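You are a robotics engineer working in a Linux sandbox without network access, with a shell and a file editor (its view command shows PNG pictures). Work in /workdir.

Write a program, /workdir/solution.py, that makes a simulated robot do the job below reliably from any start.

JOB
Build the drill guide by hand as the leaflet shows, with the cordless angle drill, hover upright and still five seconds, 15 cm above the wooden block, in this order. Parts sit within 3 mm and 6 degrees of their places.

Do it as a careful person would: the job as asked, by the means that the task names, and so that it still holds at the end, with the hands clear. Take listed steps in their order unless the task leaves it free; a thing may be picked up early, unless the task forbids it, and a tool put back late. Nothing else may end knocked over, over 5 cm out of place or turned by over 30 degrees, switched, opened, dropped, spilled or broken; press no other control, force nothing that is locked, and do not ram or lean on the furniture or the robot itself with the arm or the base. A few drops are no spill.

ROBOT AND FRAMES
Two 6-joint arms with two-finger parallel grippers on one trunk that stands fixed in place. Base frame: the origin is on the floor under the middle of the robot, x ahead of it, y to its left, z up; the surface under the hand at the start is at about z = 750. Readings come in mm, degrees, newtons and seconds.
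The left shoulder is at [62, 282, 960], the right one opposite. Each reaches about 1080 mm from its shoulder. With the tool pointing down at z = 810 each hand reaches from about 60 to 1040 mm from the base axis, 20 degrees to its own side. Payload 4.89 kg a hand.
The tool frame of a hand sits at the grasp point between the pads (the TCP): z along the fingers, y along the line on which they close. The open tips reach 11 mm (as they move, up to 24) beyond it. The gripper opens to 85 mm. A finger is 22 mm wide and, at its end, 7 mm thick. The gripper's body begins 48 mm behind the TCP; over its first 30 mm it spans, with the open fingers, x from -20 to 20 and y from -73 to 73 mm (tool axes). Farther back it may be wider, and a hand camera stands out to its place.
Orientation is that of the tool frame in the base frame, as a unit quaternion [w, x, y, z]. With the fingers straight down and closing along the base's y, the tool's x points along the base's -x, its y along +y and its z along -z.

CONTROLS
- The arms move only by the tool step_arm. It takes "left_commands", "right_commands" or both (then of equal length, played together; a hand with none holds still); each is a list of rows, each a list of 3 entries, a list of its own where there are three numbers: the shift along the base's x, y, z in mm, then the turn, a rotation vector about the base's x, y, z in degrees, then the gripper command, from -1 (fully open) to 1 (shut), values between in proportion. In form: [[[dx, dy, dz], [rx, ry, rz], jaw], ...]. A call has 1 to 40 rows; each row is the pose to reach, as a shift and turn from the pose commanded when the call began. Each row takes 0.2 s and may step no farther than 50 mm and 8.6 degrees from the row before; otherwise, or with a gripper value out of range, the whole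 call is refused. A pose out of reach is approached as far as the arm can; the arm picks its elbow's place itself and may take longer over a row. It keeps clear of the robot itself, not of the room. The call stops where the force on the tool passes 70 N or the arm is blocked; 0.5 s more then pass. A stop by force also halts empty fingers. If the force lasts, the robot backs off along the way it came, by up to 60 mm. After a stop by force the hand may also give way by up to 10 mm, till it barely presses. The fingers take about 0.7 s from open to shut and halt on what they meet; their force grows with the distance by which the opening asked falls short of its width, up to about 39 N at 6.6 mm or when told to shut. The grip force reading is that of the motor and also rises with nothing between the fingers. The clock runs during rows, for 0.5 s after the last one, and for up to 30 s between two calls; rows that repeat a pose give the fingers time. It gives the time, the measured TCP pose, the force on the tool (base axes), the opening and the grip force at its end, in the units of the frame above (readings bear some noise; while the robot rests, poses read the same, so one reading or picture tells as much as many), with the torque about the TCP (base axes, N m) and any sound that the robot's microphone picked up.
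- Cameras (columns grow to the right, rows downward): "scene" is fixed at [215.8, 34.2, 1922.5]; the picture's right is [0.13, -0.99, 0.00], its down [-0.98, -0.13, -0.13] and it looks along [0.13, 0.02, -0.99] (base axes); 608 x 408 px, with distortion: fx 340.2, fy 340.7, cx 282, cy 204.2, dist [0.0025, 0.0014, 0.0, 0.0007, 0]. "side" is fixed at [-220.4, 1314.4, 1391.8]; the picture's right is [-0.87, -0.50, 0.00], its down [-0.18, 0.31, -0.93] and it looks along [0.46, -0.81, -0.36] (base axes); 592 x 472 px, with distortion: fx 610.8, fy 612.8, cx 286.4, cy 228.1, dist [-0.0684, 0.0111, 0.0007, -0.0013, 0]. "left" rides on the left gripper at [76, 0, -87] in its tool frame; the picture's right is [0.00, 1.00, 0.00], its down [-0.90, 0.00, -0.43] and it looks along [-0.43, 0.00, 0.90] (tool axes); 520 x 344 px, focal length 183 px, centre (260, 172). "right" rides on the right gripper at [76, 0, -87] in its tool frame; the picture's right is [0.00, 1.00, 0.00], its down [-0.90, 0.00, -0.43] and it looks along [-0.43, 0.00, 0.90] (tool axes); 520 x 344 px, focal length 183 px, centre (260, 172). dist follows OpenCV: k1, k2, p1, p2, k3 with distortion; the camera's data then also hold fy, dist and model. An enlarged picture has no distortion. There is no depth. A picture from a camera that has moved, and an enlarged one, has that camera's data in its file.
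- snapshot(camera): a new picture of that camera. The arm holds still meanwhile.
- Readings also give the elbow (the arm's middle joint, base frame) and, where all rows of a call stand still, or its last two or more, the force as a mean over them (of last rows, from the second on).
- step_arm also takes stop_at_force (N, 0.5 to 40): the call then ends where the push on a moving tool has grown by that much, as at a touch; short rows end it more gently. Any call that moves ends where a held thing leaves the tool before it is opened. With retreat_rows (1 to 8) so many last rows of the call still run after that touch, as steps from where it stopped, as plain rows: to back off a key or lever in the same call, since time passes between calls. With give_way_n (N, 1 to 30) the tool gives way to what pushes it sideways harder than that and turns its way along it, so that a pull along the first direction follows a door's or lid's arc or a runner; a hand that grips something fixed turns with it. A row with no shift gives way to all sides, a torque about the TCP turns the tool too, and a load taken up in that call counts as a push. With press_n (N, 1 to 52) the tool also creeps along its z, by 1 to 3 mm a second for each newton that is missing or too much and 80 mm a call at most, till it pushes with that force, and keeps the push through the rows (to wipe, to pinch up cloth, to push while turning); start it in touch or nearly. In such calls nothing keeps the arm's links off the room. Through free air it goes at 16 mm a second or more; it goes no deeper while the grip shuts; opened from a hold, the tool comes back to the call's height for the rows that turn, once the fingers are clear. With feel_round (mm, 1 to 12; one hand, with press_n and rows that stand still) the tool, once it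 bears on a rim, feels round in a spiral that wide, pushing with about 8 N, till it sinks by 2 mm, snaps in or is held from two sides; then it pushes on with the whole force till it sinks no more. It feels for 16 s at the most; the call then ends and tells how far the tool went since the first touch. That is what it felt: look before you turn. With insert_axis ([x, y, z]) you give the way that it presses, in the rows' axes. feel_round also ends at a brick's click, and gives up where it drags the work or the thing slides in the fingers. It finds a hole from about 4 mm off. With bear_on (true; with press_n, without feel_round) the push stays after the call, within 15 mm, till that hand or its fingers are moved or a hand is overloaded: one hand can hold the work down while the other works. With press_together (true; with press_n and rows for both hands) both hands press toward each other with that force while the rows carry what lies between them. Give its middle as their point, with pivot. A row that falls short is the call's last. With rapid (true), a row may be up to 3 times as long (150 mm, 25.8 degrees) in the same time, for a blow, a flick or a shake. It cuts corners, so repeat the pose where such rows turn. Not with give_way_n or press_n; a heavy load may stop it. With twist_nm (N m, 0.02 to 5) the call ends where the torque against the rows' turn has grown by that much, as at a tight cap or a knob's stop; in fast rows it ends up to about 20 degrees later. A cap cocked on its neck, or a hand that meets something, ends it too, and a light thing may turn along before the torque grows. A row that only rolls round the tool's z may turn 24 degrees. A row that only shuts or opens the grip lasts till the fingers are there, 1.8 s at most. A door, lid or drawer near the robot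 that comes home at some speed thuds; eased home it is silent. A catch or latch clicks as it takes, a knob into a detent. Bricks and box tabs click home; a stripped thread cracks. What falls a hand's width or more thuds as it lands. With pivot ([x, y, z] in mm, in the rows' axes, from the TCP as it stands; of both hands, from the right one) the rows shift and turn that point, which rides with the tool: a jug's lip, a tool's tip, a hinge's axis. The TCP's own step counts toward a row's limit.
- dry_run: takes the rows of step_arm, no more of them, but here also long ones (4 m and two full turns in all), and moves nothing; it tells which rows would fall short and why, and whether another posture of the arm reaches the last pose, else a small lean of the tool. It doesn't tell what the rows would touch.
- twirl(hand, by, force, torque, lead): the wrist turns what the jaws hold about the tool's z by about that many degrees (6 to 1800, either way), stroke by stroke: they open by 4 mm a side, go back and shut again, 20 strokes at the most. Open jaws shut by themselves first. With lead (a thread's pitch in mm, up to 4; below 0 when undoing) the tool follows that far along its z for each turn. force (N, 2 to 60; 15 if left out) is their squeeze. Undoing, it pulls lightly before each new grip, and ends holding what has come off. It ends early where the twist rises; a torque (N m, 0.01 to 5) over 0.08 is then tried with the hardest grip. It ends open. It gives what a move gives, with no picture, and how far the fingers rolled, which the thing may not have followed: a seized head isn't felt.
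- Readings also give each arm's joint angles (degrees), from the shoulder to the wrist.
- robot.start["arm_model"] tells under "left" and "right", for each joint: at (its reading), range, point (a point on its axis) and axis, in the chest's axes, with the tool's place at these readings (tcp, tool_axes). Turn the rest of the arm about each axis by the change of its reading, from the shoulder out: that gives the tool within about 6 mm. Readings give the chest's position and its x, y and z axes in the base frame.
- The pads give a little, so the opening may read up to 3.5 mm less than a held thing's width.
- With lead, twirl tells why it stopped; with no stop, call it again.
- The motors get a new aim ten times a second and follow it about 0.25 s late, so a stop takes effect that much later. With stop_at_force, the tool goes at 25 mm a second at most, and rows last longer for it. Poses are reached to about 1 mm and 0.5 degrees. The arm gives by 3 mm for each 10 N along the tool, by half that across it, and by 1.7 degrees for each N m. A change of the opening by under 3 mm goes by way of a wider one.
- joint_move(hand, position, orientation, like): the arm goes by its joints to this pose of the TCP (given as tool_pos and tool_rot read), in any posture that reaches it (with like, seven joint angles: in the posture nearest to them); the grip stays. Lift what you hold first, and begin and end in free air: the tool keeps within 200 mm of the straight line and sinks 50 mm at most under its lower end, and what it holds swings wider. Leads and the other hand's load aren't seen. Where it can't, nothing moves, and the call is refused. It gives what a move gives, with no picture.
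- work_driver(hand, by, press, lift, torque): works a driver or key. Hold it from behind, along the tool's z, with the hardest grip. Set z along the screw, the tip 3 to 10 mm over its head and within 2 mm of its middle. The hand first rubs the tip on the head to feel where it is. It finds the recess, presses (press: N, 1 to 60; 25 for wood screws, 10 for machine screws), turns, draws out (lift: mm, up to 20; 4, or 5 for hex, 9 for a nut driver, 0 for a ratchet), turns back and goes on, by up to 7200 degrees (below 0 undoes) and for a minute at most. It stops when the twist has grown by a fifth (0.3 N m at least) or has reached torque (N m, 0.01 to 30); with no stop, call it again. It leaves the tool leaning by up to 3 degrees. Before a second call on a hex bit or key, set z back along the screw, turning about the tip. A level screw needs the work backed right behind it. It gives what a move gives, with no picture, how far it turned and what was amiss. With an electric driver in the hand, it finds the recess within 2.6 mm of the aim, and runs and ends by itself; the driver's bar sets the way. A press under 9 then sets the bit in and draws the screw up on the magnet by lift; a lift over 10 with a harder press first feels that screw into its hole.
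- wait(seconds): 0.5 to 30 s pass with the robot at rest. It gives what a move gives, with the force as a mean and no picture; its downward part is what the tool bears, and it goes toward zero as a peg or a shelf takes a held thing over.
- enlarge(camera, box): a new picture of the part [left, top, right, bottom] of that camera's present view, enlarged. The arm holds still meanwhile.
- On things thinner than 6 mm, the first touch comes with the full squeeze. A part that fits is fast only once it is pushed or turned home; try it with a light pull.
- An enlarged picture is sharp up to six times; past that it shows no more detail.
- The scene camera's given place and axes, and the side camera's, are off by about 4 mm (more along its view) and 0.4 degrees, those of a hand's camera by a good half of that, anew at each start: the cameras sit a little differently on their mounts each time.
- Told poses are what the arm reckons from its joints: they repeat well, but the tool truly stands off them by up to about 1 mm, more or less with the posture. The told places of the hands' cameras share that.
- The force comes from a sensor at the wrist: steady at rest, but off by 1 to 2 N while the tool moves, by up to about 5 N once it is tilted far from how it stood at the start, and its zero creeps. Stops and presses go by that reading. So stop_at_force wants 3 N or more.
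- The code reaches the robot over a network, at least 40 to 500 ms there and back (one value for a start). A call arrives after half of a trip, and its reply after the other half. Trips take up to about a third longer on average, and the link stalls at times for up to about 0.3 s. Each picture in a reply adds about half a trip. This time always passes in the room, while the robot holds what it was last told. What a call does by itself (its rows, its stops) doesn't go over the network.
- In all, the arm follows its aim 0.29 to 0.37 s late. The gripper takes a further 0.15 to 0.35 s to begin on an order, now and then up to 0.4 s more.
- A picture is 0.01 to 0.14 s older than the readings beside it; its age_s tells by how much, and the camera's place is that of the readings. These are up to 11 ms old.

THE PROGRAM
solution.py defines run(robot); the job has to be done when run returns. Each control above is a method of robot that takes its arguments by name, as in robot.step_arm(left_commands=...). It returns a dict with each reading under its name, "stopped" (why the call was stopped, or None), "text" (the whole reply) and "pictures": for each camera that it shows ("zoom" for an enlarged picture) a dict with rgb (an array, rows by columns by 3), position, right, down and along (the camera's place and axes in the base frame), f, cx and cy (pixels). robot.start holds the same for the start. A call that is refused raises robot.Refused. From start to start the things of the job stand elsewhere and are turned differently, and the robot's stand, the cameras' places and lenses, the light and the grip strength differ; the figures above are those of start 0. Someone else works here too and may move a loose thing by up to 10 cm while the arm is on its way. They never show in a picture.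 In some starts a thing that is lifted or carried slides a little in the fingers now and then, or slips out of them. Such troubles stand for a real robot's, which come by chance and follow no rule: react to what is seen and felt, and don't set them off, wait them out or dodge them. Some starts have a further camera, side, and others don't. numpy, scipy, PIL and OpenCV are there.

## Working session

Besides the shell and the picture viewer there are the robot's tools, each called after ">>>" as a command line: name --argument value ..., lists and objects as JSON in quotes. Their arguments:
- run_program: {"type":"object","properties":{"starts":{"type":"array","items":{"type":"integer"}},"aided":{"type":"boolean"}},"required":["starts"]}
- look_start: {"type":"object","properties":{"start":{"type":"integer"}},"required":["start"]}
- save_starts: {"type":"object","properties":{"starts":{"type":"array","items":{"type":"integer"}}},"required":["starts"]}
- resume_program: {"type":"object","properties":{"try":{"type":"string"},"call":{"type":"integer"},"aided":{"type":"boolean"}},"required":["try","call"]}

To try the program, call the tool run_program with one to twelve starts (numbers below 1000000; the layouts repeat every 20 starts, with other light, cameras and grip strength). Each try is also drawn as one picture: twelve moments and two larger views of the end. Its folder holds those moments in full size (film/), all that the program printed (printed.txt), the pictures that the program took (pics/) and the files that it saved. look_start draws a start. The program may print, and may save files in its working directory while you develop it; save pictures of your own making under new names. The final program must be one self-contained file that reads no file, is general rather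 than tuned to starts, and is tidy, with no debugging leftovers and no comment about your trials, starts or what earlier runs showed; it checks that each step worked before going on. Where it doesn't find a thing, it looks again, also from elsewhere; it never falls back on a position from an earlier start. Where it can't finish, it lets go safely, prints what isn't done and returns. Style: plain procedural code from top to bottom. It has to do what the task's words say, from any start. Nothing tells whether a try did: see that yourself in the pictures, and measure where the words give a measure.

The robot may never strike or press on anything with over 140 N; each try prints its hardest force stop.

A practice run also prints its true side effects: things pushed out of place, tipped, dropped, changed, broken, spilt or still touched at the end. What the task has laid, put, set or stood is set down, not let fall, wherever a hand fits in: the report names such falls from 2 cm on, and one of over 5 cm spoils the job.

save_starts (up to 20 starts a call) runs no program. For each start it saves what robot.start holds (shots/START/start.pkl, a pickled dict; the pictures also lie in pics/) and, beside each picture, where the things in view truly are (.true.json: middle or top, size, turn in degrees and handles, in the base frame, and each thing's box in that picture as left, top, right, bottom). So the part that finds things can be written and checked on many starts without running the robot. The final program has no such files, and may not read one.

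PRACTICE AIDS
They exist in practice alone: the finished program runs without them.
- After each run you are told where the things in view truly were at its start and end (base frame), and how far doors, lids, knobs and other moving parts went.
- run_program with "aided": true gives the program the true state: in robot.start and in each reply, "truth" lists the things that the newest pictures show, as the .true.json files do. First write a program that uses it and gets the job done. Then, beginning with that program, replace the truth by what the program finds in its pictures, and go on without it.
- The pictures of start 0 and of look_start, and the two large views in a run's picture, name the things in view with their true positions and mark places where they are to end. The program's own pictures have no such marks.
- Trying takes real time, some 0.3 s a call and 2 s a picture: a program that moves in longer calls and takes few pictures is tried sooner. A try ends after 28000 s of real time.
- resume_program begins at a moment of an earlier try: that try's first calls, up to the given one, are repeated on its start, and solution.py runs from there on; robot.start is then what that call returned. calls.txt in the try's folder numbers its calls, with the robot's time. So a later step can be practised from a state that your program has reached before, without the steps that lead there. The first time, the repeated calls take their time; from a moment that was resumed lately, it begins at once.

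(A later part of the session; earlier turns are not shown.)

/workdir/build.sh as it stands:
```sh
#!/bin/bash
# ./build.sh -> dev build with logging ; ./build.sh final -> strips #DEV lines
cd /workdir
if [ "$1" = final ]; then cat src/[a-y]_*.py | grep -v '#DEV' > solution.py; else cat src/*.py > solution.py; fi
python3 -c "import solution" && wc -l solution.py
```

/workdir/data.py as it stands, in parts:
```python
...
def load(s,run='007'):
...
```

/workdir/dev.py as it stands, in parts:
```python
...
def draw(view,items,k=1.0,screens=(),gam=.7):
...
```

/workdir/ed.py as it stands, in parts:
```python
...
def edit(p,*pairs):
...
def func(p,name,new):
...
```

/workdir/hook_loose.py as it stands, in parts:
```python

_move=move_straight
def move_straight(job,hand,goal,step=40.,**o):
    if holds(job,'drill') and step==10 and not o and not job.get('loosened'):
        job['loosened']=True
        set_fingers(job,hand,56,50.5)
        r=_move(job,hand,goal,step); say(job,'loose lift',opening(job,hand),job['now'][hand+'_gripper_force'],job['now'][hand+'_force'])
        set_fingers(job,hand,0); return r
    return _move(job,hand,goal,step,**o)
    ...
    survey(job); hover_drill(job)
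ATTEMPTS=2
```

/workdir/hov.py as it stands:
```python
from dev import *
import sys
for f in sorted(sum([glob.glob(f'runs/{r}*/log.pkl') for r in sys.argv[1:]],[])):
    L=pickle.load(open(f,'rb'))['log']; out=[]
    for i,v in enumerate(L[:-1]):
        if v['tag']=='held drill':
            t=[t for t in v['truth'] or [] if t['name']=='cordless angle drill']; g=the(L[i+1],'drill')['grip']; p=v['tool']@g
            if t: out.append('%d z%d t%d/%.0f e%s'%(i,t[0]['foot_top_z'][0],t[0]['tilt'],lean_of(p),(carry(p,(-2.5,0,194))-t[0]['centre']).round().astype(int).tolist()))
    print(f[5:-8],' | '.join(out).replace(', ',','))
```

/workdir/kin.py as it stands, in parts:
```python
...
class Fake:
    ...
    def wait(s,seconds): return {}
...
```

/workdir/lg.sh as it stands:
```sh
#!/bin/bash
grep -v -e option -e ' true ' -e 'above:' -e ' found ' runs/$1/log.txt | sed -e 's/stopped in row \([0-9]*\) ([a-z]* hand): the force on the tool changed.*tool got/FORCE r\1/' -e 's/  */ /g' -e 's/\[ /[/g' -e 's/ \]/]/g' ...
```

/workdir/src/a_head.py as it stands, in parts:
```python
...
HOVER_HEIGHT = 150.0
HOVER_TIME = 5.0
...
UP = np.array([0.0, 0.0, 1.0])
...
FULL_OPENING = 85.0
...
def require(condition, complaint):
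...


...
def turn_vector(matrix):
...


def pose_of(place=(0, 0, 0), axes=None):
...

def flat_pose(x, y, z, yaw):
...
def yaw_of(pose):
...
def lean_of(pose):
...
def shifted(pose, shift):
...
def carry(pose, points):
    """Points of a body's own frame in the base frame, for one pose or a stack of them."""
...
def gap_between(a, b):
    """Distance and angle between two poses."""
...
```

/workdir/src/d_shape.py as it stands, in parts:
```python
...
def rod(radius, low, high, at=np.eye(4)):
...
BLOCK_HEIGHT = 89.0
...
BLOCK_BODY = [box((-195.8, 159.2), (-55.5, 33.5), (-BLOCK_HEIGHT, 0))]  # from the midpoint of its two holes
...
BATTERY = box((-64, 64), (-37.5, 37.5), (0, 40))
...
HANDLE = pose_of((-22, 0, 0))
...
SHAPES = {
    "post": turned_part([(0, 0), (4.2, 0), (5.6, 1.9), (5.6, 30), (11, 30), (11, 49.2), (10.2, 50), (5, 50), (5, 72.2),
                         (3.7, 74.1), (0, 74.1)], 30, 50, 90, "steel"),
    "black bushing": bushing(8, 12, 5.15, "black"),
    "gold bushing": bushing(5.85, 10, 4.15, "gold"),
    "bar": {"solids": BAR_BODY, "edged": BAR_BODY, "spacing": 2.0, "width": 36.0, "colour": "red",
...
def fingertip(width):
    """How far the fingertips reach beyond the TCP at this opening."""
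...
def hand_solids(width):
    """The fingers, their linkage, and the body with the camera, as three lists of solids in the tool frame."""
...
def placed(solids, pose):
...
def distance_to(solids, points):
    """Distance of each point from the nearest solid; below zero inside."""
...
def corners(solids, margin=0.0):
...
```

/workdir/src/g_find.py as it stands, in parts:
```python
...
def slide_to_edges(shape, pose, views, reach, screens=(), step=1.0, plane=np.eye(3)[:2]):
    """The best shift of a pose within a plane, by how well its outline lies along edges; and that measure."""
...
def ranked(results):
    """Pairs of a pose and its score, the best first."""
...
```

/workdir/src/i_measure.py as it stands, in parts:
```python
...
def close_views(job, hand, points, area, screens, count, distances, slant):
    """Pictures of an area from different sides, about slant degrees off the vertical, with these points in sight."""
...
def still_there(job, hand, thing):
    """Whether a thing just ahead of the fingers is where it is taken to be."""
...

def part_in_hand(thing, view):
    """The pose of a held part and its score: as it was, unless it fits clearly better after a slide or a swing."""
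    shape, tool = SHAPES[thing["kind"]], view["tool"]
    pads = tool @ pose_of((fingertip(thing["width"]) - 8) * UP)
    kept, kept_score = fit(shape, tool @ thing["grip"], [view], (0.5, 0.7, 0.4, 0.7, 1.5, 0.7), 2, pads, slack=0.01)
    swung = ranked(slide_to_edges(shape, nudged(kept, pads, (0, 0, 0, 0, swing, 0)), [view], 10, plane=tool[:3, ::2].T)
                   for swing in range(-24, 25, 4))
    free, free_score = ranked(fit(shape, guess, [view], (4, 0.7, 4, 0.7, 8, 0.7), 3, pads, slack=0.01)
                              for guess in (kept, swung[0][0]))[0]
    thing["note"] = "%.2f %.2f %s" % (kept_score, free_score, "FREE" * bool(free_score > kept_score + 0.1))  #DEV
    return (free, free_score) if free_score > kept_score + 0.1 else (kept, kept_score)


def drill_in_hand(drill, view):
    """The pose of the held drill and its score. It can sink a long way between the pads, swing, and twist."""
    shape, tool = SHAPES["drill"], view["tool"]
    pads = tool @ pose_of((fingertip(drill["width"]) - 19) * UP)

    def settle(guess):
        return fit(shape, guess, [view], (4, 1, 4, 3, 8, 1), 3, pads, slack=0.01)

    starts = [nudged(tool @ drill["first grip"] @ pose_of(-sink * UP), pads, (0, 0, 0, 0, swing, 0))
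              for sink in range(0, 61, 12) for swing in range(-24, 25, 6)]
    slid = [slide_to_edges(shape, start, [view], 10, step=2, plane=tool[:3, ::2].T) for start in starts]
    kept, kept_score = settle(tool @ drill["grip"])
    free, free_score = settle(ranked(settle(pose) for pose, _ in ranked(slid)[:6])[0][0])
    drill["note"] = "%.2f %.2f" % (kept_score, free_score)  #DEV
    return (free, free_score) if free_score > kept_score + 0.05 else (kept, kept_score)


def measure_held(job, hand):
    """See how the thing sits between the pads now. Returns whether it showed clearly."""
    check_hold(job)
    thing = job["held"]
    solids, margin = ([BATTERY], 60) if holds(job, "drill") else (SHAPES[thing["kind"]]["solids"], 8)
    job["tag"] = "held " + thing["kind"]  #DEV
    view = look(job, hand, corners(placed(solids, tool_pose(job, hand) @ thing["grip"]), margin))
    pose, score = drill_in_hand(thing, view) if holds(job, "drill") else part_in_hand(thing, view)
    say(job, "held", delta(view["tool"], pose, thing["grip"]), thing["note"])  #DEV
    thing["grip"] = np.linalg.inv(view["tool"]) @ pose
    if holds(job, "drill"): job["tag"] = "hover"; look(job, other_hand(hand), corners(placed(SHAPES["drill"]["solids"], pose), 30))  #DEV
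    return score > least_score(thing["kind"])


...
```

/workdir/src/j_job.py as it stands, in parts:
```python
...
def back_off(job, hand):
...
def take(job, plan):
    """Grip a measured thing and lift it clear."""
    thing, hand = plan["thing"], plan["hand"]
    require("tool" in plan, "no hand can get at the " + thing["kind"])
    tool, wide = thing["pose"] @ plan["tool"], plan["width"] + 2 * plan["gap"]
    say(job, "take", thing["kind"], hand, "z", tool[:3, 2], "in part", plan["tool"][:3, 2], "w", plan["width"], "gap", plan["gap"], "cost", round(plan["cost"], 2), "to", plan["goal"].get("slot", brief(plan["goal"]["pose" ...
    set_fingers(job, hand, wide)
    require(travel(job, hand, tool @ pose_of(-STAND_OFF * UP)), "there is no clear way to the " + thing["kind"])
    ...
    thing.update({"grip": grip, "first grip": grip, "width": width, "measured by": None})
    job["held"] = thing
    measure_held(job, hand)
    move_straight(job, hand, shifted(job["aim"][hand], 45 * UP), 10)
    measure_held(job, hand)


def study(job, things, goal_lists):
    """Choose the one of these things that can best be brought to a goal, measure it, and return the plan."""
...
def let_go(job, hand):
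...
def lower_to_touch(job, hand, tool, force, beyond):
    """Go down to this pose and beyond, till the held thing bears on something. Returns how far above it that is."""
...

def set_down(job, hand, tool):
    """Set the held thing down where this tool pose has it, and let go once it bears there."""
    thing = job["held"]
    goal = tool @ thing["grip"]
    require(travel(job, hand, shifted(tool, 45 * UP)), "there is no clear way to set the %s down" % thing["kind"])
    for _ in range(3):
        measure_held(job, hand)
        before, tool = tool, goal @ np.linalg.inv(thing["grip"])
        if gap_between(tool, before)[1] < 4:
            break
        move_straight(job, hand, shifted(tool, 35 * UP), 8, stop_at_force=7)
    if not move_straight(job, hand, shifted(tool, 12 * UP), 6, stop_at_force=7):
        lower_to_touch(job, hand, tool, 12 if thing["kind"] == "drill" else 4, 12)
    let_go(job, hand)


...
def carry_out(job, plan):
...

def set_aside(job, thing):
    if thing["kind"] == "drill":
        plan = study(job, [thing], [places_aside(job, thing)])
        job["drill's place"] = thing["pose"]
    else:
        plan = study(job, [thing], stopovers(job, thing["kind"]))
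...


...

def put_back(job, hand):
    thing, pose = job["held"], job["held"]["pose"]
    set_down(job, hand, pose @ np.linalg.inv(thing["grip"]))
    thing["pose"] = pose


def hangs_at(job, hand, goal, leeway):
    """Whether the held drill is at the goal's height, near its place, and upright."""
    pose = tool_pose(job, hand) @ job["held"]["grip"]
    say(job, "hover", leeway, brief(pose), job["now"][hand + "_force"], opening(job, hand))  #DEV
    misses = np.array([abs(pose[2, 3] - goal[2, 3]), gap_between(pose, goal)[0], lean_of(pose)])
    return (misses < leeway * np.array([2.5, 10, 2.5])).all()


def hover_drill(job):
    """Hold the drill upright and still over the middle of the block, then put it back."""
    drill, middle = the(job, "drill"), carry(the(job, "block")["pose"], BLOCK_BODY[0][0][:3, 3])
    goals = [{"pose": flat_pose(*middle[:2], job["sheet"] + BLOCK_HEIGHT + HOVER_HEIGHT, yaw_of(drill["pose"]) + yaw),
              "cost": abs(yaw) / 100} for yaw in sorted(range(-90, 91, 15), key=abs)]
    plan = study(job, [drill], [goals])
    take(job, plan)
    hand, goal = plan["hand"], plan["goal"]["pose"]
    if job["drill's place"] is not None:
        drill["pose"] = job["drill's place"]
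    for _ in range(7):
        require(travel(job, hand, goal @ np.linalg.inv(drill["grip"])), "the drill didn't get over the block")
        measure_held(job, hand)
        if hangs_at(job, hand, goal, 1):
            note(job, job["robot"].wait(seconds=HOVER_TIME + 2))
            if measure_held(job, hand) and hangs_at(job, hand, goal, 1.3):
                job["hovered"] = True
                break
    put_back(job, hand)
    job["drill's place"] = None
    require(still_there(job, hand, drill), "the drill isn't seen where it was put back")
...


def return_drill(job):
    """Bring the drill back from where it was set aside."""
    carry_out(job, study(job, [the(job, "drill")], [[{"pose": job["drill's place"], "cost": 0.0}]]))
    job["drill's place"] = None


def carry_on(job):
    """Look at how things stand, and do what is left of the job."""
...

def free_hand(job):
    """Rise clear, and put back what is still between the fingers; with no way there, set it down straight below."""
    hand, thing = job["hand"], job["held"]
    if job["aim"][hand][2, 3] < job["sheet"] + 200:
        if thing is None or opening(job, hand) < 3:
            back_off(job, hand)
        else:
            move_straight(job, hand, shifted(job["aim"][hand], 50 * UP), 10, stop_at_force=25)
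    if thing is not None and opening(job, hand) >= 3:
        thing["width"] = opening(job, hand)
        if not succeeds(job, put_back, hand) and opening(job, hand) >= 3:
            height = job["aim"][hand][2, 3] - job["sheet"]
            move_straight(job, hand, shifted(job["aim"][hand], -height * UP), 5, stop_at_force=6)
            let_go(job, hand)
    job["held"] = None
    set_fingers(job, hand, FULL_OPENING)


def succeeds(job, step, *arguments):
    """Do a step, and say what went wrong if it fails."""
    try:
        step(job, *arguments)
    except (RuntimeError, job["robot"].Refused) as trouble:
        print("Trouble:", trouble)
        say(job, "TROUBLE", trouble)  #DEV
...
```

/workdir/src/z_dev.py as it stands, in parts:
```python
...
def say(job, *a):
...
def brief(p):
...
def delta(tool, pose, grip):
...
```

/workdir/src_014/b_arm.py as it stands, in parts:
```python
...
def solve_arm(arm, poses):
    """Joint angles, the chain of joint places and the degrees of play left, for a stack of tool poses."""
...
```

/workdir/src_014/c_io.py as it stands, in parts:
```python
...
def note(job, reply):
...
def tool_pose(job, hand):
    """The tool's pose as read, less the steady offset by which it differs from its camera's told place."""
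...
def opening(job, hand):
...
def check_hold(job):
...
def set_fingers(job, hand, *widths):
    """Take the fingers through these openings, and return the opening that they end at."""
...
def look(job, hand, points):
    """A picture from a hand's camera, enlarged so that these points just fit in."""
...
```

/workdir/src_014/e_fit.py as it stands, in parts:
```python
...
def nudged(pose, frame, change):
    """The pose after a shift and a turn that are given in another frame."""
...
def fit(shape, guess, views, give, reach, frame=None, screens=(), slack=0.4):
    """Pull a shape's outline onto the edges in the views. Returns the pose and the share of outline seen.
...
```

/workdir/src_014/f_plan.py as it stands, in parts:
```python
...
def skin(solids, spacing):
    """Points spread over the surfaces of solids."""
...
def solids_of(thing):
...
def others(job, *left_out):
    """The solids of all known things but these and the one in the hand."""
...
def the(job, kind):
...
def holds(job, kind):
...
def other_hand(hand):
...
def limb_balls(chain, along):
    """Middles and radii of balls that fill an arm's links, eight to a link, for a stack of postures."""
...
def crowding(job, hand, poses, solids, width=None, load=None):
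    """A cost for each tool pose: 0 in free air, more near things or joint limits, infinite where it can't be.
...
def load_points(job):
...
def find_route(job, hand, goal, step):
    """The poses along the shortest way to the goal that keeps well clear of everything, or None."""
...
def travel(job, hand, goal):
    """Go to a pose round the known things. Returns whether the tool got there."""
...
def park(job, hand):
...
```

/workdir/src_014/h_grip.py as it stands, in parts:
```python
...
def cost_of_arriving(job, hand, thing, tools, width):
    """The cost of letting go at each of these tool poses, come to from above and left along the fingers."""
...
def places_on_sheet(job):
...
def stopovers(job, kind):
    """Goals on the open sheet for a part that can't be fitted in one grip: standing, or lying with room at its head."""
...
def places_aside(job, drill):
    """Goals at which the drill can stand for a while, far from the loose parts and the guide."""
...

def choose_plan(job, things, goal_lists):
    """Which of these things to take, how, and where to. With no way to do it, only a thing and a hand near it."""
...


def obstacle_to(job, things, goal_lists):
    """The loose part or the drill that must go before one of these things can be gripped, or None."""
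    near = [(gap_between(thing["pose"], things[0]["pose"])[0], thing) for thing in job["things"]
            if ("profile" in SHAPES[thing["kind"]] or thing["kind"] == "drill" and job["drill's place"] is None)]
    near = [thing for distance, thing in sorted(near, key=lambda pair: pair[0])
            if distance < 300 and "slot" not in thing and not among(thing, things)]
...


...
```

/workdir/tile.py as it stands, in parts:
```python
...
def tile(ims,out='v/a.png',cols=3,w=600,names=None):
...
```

```bash
cd /workdir && cp good_014.py solution.py; python3 hov.py 019 | cut -c1-520; for s in 65 47; do ./lg.sh 019_start$s | sed -n '/take drill/,$p' | grep -v " spot " | cut -c1-120 | head -32; done
```

```text
019_start116 50 z818 t0/1 e[0,0,-1] | 52 z822 t18/1 e[-15,-12,-12] | 54 z1064 t18/0 e[-18,-7,-12] | 56 z1064 t18/0 e[-18,-7,-12] | 58 z1064 t18/0 e[-19,-7,-13] | 60 z1064 t18/1 e[-19,-7,-13] | 62 z870 t19/19 e[-2,0,-1] | 64 z854 t0/0 e[-1,-1,-1]
019_start47 38 z818 t0/1 e[1,2,-1] | 40 z824 t20/10 e[-8,-5,-7] | 42 z1061 t10/1 e[-6,-5,-7] | 44 z1061 t10/3 e[-5,-4,-6]
019_start61 38 z818 t0/0 e[0,-1,-1] | 40 z819 t18/2 e[-17,-15,-12] | 42 z1064 t16/1 e[-17,-16,-11] | 44 z1063 t14/1 e[-17,-15,-10] | 46 z1062 t13/0 e[-16,-15,-11] | 48 z1062 t14/1 e[-16,-15,-10] | 50 z1061 t13/1 e[-15,-15,-10] | 52 z1061 t13/1 e[-16,-15,-10] | 54 z1062 t12/0 e[-16,-15,-11] | 56 z1062 t12/0 e[-16,-15,-11] | 58 z868 t13/1 e[-16,-15,-10] | 80 z819 t0/0 e[1,1,0] | 82 z862 t0/0 e[1,1,0] | 84 z1056 t1/0 e[0,1,0] | 86 z1056 t1/0 e[0,1,0] | 88 z863 t1/1 e[1,1,0]
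019_start65 38 z818 t0/1 e[1,0,0] | 40 z823 t17/7 e[-1,-3,-17] | 42 z1068 t11/1 e[1,-2,-16] | 44 z1068 t11/2 e[2,-2,-14] | 46 z1067 t9/1 e[2,-2,-13] | 48 z1067 t10/1 e[2,-2,-12] | 50 z1065 t8/1 e[3,-2,-12] | 52 z1065 t8/0 e[4,-2,-11] | 54 z1064 t8/1 e[4,-2,-12] | 56 z1064 t8/1 e[4,-2,-10] | 58 z1063 t8/1 e[3,-2,-9] | 60 z1063 t8/1 e[3,-2,-9] | 62 z868 t8/9 e[-15,1,-17] | 64 z861 t17/1 e[-18,1,-12]
 158 #35 take drill left z [0.81 -0.31 -0.5] in part [0. 0.87 -0.5] w 50.0 gap 16 cost 2.98 to (822.5 107.1 1001.0 y-110
 170 #37 pre drill 0.74 0.74 RSS 249
 178 #37 width 51.1 25.4 [-2.3, -3.4, 1.0]
 178 #38 held [0.3 -0.5 -0.3 -0.1 0.5 -0.2] 0.57 0.57
 184 #39 loose lift 51.1 2.6 [0.8, -3.4, -14.8]
 185 #40 held [43.6 -0.5 15.6 0.4 6. -0.6] 0.10 0.32
 192 #42 held [0.1 -0.6 -2.5 0.1 0.7 -0.2] 0.27 0.28
 192 #43 hover 1 (820.1 108.1 1003.1 y-109.9 l0.7) [0.5, -3.9, -15.1] 51.1
 201 #44 held [-0.6 -1.2 -3.2 0.4 0.9 -0.3] 0.27 0.29
 204 #46 held [-0.3 -0.8 -2. 0.4 0.5 -0.1] 0.26 0.28
 204 #47 hover 1 (820.0 107.0 1003.5 y-110.4 l0.6) [0.7, -4.2, -14.6] 51.1
 213 #48 held [-0.1 -0.4 -1.7 0.2 0.6 -0.1] 0.27 0.29
 215 #50 held [-0.2 -0.4 -1. 0.1 0.5 -0.2] 0.25 0.30
 215 #51 hover 1 (822.0 106.8 1003.2 y-109.9 l0.4) [0.3, -3.9, -14.7] 51.1
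 224 #52 held [-0.6 -0.1 1.3 0.1 -0.2 -0.] 0.27 0.30
 227 #54 held [-1. -0.3 1.8 0. -0.4 -0.1] 0.29 0.33
 227 #55 hover 1 (823.3 106.0 1002.5 y-109.9 l0.4) [1.0, -4.1, -15.0] 51.1
 236 #56 held [-0.2 -0.6 -1.6 0.5 0.4 -0.] 0.29 0.32
 238 #58 held [-0.6 -1.2 -3.1 0.8 0.5 -0.2] 0.31 0.30
 238 #59 hover 1 (819.4 106.3 1003.0 y-111.0 l0.6) [1.1, -3.7, -14.7] 51.1
 247 #60 held [-0.1 -0.2 -0.6 0.2 0.1 0.] 0.31 0.30
 247 #61 hover 1.3 (818.8 106.4 1003.3 y-111.2 l0.7) [1.3, -3.9, -14.9] 51.1
 253 #62 held [1.5 5.5 12.8 -3.1 -8.8 1.6] 0.30 0.37
 256 #64 held [-0.3 -0.5 -1.9 0.3 0.4 -0.1] 0.29 0.29
 263 #65 stop: FORCE r11 [4.7 0.4] [2.1, -5.6, -8.9]
 263 #65 down: miss [-1.09 0.08 -7.47] [2.1, -5.6, -8.9] before -14.7
 269 #65 SOUND heard click, thud
 269 #67 pre drill 0.01 0.18
 269 #67 TROUBLE the drill isn't seen where it was put back
 289 #71 TROUBLE the drill wasn't found
 183 #35 take drill left z [0.79 0.36 -0.5] in part [0. 0.87 -0.5] w 50.0 gap 16 cost 3.31 to (555.6 211.6 1000.7 y-65.2
 198 #37 pre drill 0.67 0.67 RSS 243
 208 #37 width 50.8 44.3 [3.8, -3.7, 1.9]
 208 #38 held [0.3 -0.8 0.2 0.1 0.5 -0.2] 0.58 0.58
 215 #39 loose lift 50.8 2.5 [1.8, -1.4, -14.1]
 217 #40 held [43.6 -1.3 -9. 1.3 10. 0.] 0.10 0.32
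 225 #42 held [-0.4 -1.3 -3. 0.3 0.9 -0.3] 0.28 0.27
 225 #43 hover 1 (552.5 209.1 1002.8 y-65.4 l1.2) [3.0, -2.4, -13.7] 50.8
 234 #44 held [0.1 -1.2 -3.8 0.8 1.7 -0.3] 0.29 0.28
 234 #45 NO ROUTE [545.33 229.92 1161.61] [544.5 229.37 1159.32]
 234 #45 TROUBLE the drill didn't get over the block
 234 #45 NO ROUTE [545.33 229.92 1161.61] [717.18 29.78 965.28]
 234 #45 TROUBLE there is no clear way to set the drill down
 249 #45 stop: FORCE r13 [139.4 0.2] [3.8, -2.0, -12.2]
 260 #45 SOUND heard click, thud
 273 #49 TROUBLE the drill wasn't found
```

```bash
cd /workdir && cat > t44.py <<'E'
from dev import *
D=pickle.load(open('runs/019_start47/log.pkl','rb')); L=D['log']; arm=D['arm']['left']; print(arm['range'].tolist())
for i in (38,40,42,44):
    a,c,p=solve_arm(arm,L[i]['tool'][None]); print(i,a,p)
ims=[]
for r,idx in (('47',(40,41,42,43)),('65',(40,41,42,43)),('61',(40,41,42,43))):
    L=pickle.load(open(f'runs/019_start{r}/log.pkl','rb'))['log']
    for i in idx:
        j=i//2*2; ims.append(draw(L[i],[(SHAPES['drill'],L[j]['tool']@L[j+1]['held']['grip'])]))
tile(ims,cols=4,w=480)
E
python3 t44.py
```

```text
[[-170.0, 170.0], [-95.0, 112.0], [2.0, 164.0], [-66.0, 273.0], [-170.0, 170.0], [-175.0, 175.0]]
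38 [[ 34.14  49.57  89.23 180.27 138.27  40.  ]] [26.73]
40 [[ 34.01  45.59  89.36 177.   138.11  39.14]] [26.89]
42 [[ 26.83   1.57 123.72 184.43 139.12  23.29]] [25.88]
44 [[ 26.83   1.57 123.72 184.43 139.12  23.28]] [25.88]
```

View /workdir/v/a.png

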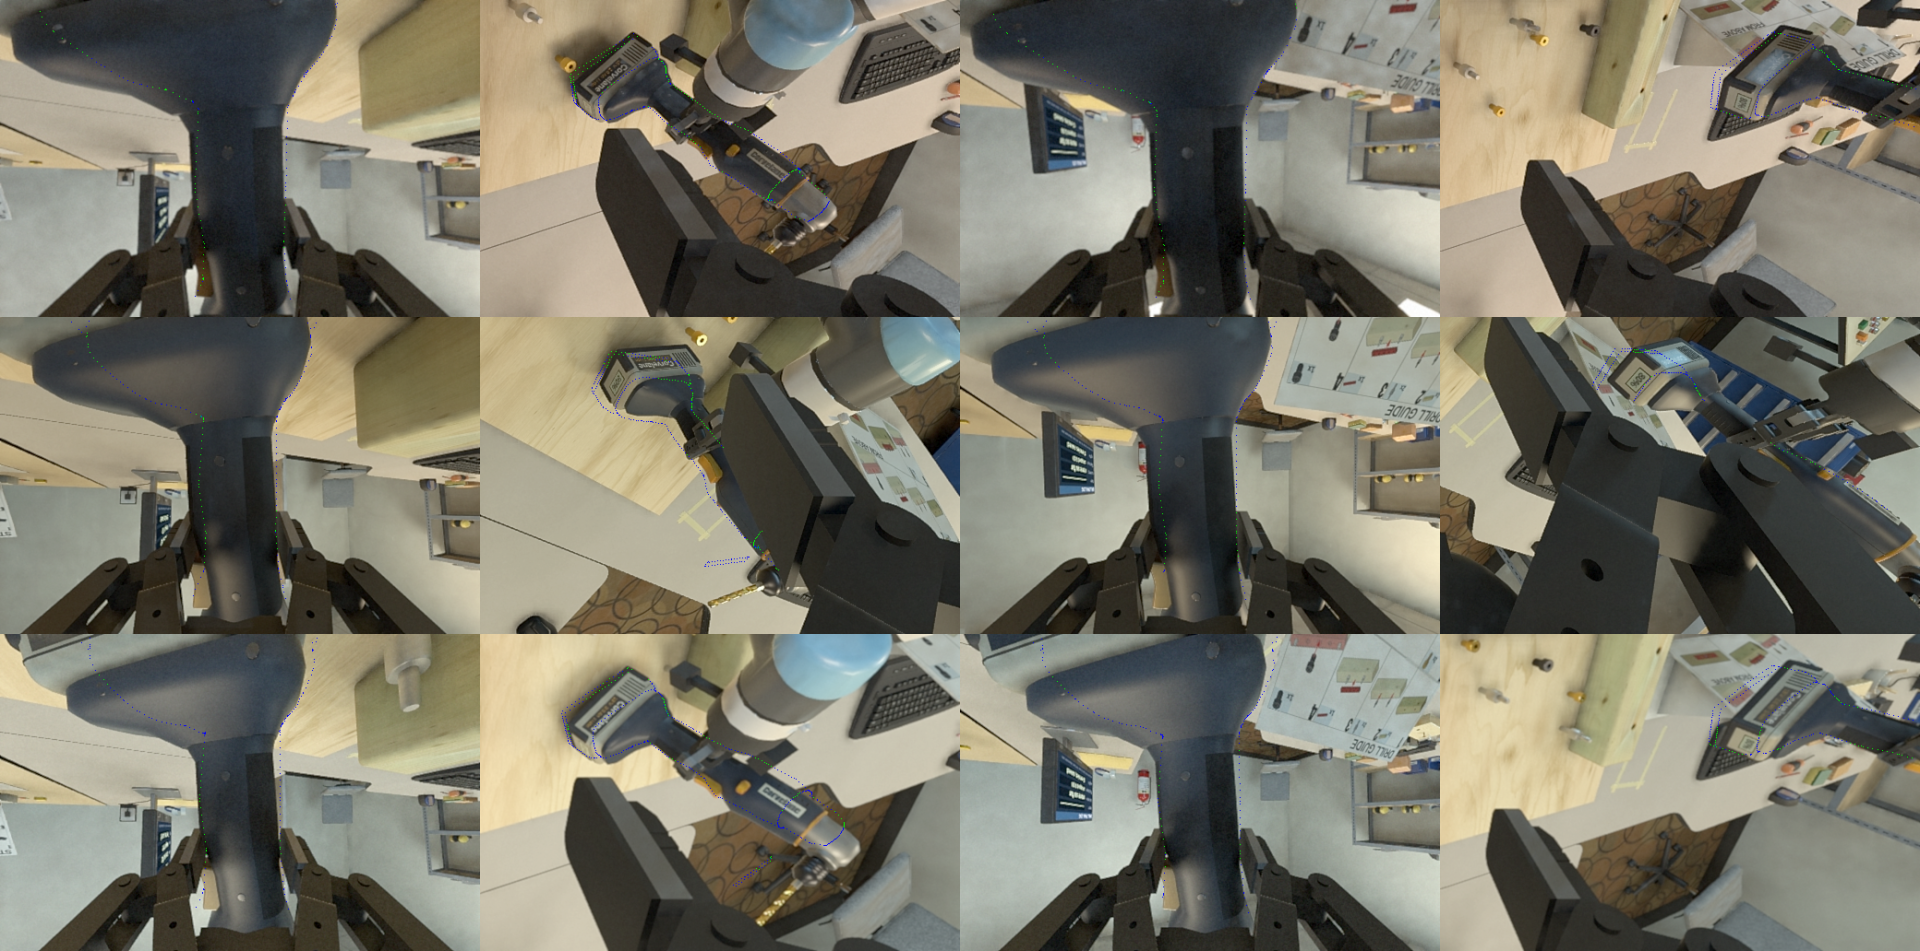

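```bash
cd /workdir && cat > t44.py <<'E'
from dev import *
import dev
D=pickle.load(open('runs/019_start47/log.pkl','rb')); L=D['log']
v=L[45]; job=dict(D,things=v['things'],sheet=v['sheet'],alone=True,now={'left_grip_width':50.8}); job['held']=the(job,'drill')
_n=dev.nearness
def n(gap,soft): print('  ',np.round(gap,1),soft,end=''); return _n(gap,soft)
dev.nearness=n
for goal in (flat_pose(555.6,211.6,1000.7,-65.2),shifted(job['held']['pose'],45*UP)):
    t=goal@np.linalg.inv(job['held']['grip']); print(solve_arm(job['arm']['left'],t[None])[0],t[:3,2])
    print(crowding(job,'left',t[None],others(job),load=load_points(job)))
    a,chain,_=solve_arm(job['arm']['left'],t[None]); balls,radii=limb_balls(chain,t[None,:3,2]); ends=carry(t,load_points(job))
    print((np.linalg.norm(balls[:,0,None]-ends,axis=-1).min(1)-radii[:,0]).reshape(5,8).min(1))
E
python3 t44.py
```

```text
[[ 27.74   4.19 124.02 190.12 142.    20.96]] [ 0.85  0.44 -0.29]
   [19.] 10   [-4.6] 8   [42.8] 8   [] 15   [104.1] 10   [] 12   [] 6   [] 2   [] 10[inf]
[430.9  102.46  98.26 157.85 100.36]
[[ 36.29  50.23  85.04 190.56 149.4   28.95]] [ 0.85  0.45 -0.29]
   [11.6] 10   [-9.5] 8   [30.] 8   [] 15   [87.9] 10   [] 12   [] 6   [] 2   [] 10[inf]
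[407.6   93.8   87.77 157.85 100.36]
```

```bash
cd /workdir && python3 - <<'E'
from ed import *
func('i_measure.py','drill_in_hand','''
def fit_held_drill(drill, tool, views, changes, reach, give):
    """The best pose and score of the held drill, from starts that have sunk, swung and twisted since it was gripped."""
    shape, pads = SHAPES["drill"], tool @ pose_of((fingertip(drill["width"]) - 19) * UP)
    handle, slack = tool @ drill["first grip"] @ HANDLE, 0.01 if len(views) == 1 else 0.5
    starts = [nudged(handle @ flat_pose(0, 0, -sink, twist) @ np.linalg.inv(HANDLE), pads, (0, 0, 0, 0, swing, 0))
              for sink, swing, twist in itertools.product(*changes)]
    slid = ranked(slide_to_edges(shape, start, views, reach, (), reach / 6, tool[:3, ::2].T) for start in starts)
    fits = ranked(fit(shape, guess, views, give, reach / 4, pads, slack=slack)
                  for guess in [tool @ drill["grip"]] + [pose for pose, _ in slid[:6]])
    return fit(shape, fits[0][0], views, give, 3, pads, slack=slack)


def has_slipped(drill):
    distance, angle = gap_between(np.linalg.inv(drill["grip"]), np.linalg.inv(drill["first grip"]))
    return distance > 16 or angle > 7


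def views_of_held(job, hand):
    """Pictures of the held thing that the other hand takes from two sides."""
    thing, tool, watcher = job["held"], tool_pose(job, hand), other_hand(hand)
    aloft = dict(thing, pose=tool @ thing["grip"])
    scene = dict(job, held=None, things=[aloft if other is thing else other for other in job["things"]])
    balls, radii = limb_balls(solve_arm(job["arm"][hand], tool[None])[1], tool[:3, 2])
    screens = [rod(radius, -radius, radius, pose_of(middle)) for middle, radius in zip(balls[8:, 0], radii[8:, 0])]
    screens = screens[1::2] + placed(sum(hand_solids(thing["width"]), []), tool)
    points = corners(solids_of(aloft))
    job["tag"] = "watch"  #DEV
    try:
        views = close_views(scene, watcher, points, corners(solids_of(aloft), 50), screens, 2, (400, 480, 560, 650), 45)
    finally:
        park(scene, watcher)
    return [dict(view, screens=view["screens"] + screens) for view in views]


def measure_held_drill(job, hand):
    """The hand's own camera shows a small slide. After a long one it sees too little, and the other hand looks."""
    drill = job["held"]
    view = look(job, hand, corners(placed([BATTERY], tool_pose(job, hand) @ drill["first grip"]), 60))
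    tool = view["tool"]
    pose, score = fit_held_drill(drill, tool, [view], ((0, 12, 24), range(-12, 13, 6), (0,)), 12, (4, 1, 4, 3, 8, 1))
    say(job, "held", delta(tool, pose, drill["grip"]), round(score, 2))  #DEV
    if score < 0.4 or has_slipped(drill) or has_slipped(dict(drill, grip=np.linalg.inv(tool) @ pose)):
        changes = (10, 45), range(-30, 31, 5), range(-20, 21, 10)
        pose, score = fit_held_drill(drill, tool, views_of_held(job, hand), changes, 24, (6, 4, 6, 5, 5, 5))
        say(job, "watched", delta(tool, pose, drill["grip"]), round(score, 2))  #DEV
        require(score > 0.25, "the drill doesn't show clearly in the hand")
    drill["grip"] = np.linalg.inv(tool) @ pose
''')
func('i_measure.py','measure_held','''
def measure_held(job, hand):
    """See how the thing sits between the pads now."""
    check_hold(job)
    job["tag"] = "held " + job["held"]["kind"]; first = len(job["log"])  #DEV
    if holds(job, "drill"):
        measure_held_drill(job, hand)
    else:
        measure_held_part(job, hand)
    job["log"][first]["result"] = job["held"]["grip"]  #DEV
''')
func('i_measure.py','part_in_hand','''
def measure_held_part(job, hand):
    """A part is taken to sit as it did, unless its outline fits clearly better after a slide or a swing."""
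    thing, shape = job["held"], SHAPES[job["held"]["kind"]]
    view = look(job, hand, corners(placed(shape["solids"], tool_pose(job, hand) @ thing["grip"]), 8))
    tool = view["tool"]
    pads = tool @ pose_of((fingertip(thing["width"]) - 8) * UP)
    kept, kept_score = fit(shape, tool @ thing["grip"], [view], (0.5, 0.7, 0.4, 0.7, 1.5, 0.7), 2, pads, slack=0.01)
    swung = ranked(slide_to_edges(shape, nudged(kept, pads, (0, 0, 0, 0, swing, 0)), [view], 10, plane=tool[:3, ::2].T)
                   for swing in range(-24, 25, 4))
    free, free_score = ranked(fit(shape, guess, [view], (4, 0.7, 4, 0.7, 8, 0.7), 3, pads, slack=0.01)
                              for guess in (kept, swung[0][0]))[0]
    say(job, "held", delta(tool, free if free_score > kept_score + 0.1 else kept, thing["grip"]), "%.2f %.2f" % (kept_score, free_score))  #DEV
    thing["grip"] = np.linalg.inv(tool) @ (free if free_score > kept_score + 0.1 else kept)
''')
edit('h_grip.py',('''    near = [(gap_between(thing["pose"], things[0]["pose"])[0], thing) for thing in job["things"]
            if ("profile" in SHAPES[thing["kind"]] or thing["kind"] == "drill" and job["drill's place"] is None)]
''','''    home = job["drill's place"]
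    drill_at_home = home is None or gap_between(the(job, "drill")["pose"], home)[0] < 100
    near = [(gap_between(thing["pose"], things[0]["pose"])[0], thing) for thing in job["things"]
            if "profile" in SHAPES[thing["kind"]] or thing["kind"] == "drill" and drill_at_home]
'''),
('''def choose_plan(job''','''def nearest_stand(job, hand, home):
    """Where the held drill can be stood in its present grip: at home, or else as near to that as can be."""
    drill, foot = job["held"], skin([BATTERY], 15)
    poses = np.array([flat_pose(*place, yaw_of(home) + yaw)
                      for place in [home[:3, 3], *places_on_sheet(job)[::3]] for yaw in range(-75, 76, 15)])
    poses = np.array([home, *poses[distance_to(others(job) + job["fence"], carry(poses, foot)).min(1) > 10]])
    poses = poses[np.argsort([np.dot(gap_between(pose, home), (1, 3)) for pose in poses])]
    for batch in np.split(poses, range(1, len(poses), 20)):
        tools = batch @ np.linalg.inv(drill["grip"])
        cost = cost_of_arriving(job, hand, drill, tools, drill["width"] + 20)
        for i in np.argsort(cost)[:2]:
            if np.isfinite(cost[i]) and find_route(job, hand, shifted(tools[i], 45 * UP), 40.0) is not None:
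                return batch[i]
    return home


def choose_plan(job'''))
edit('j_job.py',('''    job["held"] = thing
''','''    job["held"] = thing
    if holds(job, "drill") and job["drill's place"] is None:
        job["drill's place"] = thing["pose"]
'''))
func('j_job.py','set_aside','''
def set_aside(job, thing):
    goal_lists = [places_aside(job, thing)] if thing["kind"] == "drill" else stopovers(job, thing["kind"])
    carry_out(job, study(job, [thing], goal_lists))
''')
func('j_job.py','put_back','''
def put_back(job, hand):
    """Set the held thing down where it was taken from; the drill, where it stood at first."""
    thing, home = job["held"], job["drill's place"]
    pose = nearest_stand(job, hand, home) if thing["kind"] == "drill" else thing["pose"]
    say(job, "put back", brief(pose))  #DEV
    set_down(job, hand, pose @ np.linalg.inv(thing["grip"]))
    thing["pose"] = pose
    if thing["kind"] == "drill":
        require(still_there(job, hand, thing), "the drill isn't seen where it was set down")
        require(np.allclose(pose, home), "the drill couldn't be stood in its place in this grip")
        job["drill's place"] = None
''')
func('j_job.py','hover_drill','''
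def hover_drill(job):
    """Hold the drill upright and still over the middle of the block, then put it back."""
    drill, middle = the(job, "drill"), carry(the(job, "block")["pose"], BLOCK_BODY[0][0][:3, 3])
    goals = [{"pose": flat_pose(*middle[:2], job["sheet"] + BLOCK_HEIGHT + HOVER_HEIGHT, yaw_of(drill["pose"]) + yaw),
              "cost": abs(yaw) / 100} for yaw in sorted(range(-90, 91, 15), key=abs)]
    plan = study(job, [drill], [goals])
    take(job, plan)
    hand, goal = plan["hand"], plan["goal"]["pose"]
    for _ in range(7):
        require(not has_slipped(drill), "the drill has slipped, and needs a new grip")
        require(travel(job, hand, goal @ np.linalg.inv(drill["grip"])), "the drill didn't get over the block")
        if hangs_at(job, hand, goal, 1):
            note(job, job["robot"].wait(seconds=HOVER_TIME + 2))
            if hangs_at(job, hand, goal, 1.3):
                job["hovered"] = True
                break
    put_back(job, hand)
    require(job["hovered"], "the drill didn't stay still in the hand")
''')
func('j_job.py','return_drill','''
def return_drill(job):
    """Bring the drill back from where it was set aside."""
    plan = study(job, [the(job, "drill")], [[{"pose": job["drill's place"], "cost": 0.0}]])
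    take(job, plan)
    put_back(job, plan["hand"])
''')
edit('j_job.py',('''    """Whether the held drill is at the goal's height, near its place, and upright."""
''','''    """Whether the held drill is seen at the goal's height, near its place, and upright."""
    measure_held(job, hand)
'''))
func('j_job.py','free_hand','''
def free_hand(job):
    """Rise clear, and put back what is still between the fingers; with no way there, set it down straight below."""
    hand = job["hand"]

    def is_laden():
        return job["held"] is not None and opening(job, hand) >= 3

    if job["aim"][hand][2, 3] < job["sheet"] + 200:
        if is_laden():
            move_straight(job, hand, shifted(job["aim"][hand], 50 * UP), 10, stop_at_force=25)
        else:
            back_off(job, hand)
    for _ in range(3):
        if is_laden():
            job["held"]["width"] = opening(job, hand)
            succeeds(job, put_back, hand)
    if is_laden():
        height = job["aim"][hand][2, 3] - job["sheet"]
        move_straight(job, hand, shifted(job["aim"][hand], -height * UP), 5, stop_at_force=6)
        let_go(job, hand)
    job["held"] = None
    set_fingers(job, hand, FULL_OPENING)
''')
func('j_job.py','set_down','''
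def set_down(job, hand, tool):
    """Set the held thing down where this tool pose has it, and let go once it bears there."""
    thing = job["held"]
    goal = tool @ thing["grip"]
    for _ in range(3):
        require(travel(job, hand, shifted(tool, 45 * UP)), "there is no clear way to set the %s down" % thing["kind"])
        measure_held(job, hand)
        before, tool = tool, goal @ np.linalg.inv(thing["grip"])
        if gap_between(tool, before)[1] < (4 if holds(job, "drill") else 15):
            break
    if not move_straight(job, hand, shifted(tool, 12 * UP), 6, stop_at_force=7):
        lower_to_touch(job, hand, tool, 12 if holds(job, "drill") else 4, 12)
    let_go(job, hand)
''')
s=open('hov.py').read().replace("g=the(L[i+1],'drill')['grip']","g=v['result'] if 'result' in v else the(L[i+1],'drill')['grip']")
open('hov.py','w').write(s)
E
./build.sh; cat > t45.py <<'E'
from dev import *
for r in ('47','65','61','116'):
    L=pickle.load(open(f'runs/019_start{r}/log.pkl','rb'))['log']; out=[]
    for i in [i for i,v in enumerate(L) if v['tag']=='held drill'][:3]:
        a,b=L[i],L[i+1]; d=a['held']; tool=a['tool']; t=[t for t in a['truth'] if t['name']=='cordless angle drill'][0]; d['grip']=d['first grip']
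        p,s=fit_held_drill(d,tool,[a],((0, 12, 24), range(-12, 13, 6), (0,)), 12, (4, 1, 4, 3, 8, 1)); o='%.2f %s'%(s,has_slipped(dict(d,grip=np.linalg.inv(tool)@p)))
        b['screens']=b['screens']+placed(sum(hand_solids(50),[]),tool); t0=time.time()
        p,s=fit_held_drill(d,tool,[b],((10, 45), range(-30, 31, 5), range(-20, 21, 10)), 24, (6, 4, 6, 5, 5, 5))
        rel=np.linalg.inv(tool@d['first grip'])@p
        print(r,i,o,'| %.2f t%d/%.1f'%(s,t['tilt'],lean_of(p)),(carry(p,(-2.5,0,194))-t['centre']).round(),turn_vector(rel[:3,:3]).round(),'%.1fs'%(time.time()-t0))
E
python3 t45.py
```

```text
1969 solution.py
47 38 0.58 False | 0.61 t0/1.1 [-1.  1.  1.] [1. 0. 1.] 1.5s
47 40 0.32 True | 0.55 t20/16.6 [-1.  0.  1.] [-17.  -1.  13.] 1.5s
47 42 0.23 True | 0.59 t10/8.8 [1. 5. 2.] [-19.  -2.  11.] 1.3s
65 38 0.57 False | 0.74 t0/0.9 [-2. -0. -1.] [0. 1. 1.] 1.5s
65 40 0.29 True | 0.43 t17/15.8 [-3. -2.  0.] [-16.  -2.  12.] 1.3s
65 42 0.23 True | 0.60 t11/10.3 [ 1.  3. -2.] [-16.  -3.  10.] 1.2s
61 38 0.58 False | 0.63 t0/0.9 [ 3.  0. -0.] [1. 0. 1.] 1.6s
61 40 0.25 True | 0.62 t18/15.7 [ 3.  2. -1.] [-16.  -4.  12.] 1.5s
61 42 0.20 True | 0.64 t16/14.6 [ 5.  9. -0.] [-17.  -3.  15.] 1.3s
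116 50 0.59 False | 0.63 t0/0.5 [ 4. -3. -2.] [0. 0. 1.] 1.6s
116 52 0.31 True | 0.38 t18/12.4 [ 7.  1. -2.] [-13.  -1.  13.] 1.5s
116 54 0.30 True | 0.60 t18/17.3 [ 8.  6. -3.] [-18.  -3.  12.] 1.5s
```

```bash
cd /workdir && python3 - <<'E'
s=open('hook_loose.py').read()
s=s.replace("        set_fingers(job,hand,0); return r","        set_fingers(job,hand,0); job['skip']=int(job['robot'].start['left_tool_pos'][0])%2\n        if job['skip']: _move(job,hand,shifted(job['aim'][hand],110*UP),10)\n        return r").replace('ATTEMPTS=2','ATTEMPTS=4')
s+='''
_mh=measure_held
def measure_held(job,hand):
    if job.pop('skip',0): say(job,'SKIP'); return
    _mh(job,hand)
'''
open('hook_loose.py','w').write(s)
E
./build.sh && cat hook_loose.py >> solution.py
```

```text
1969 solution.py
```

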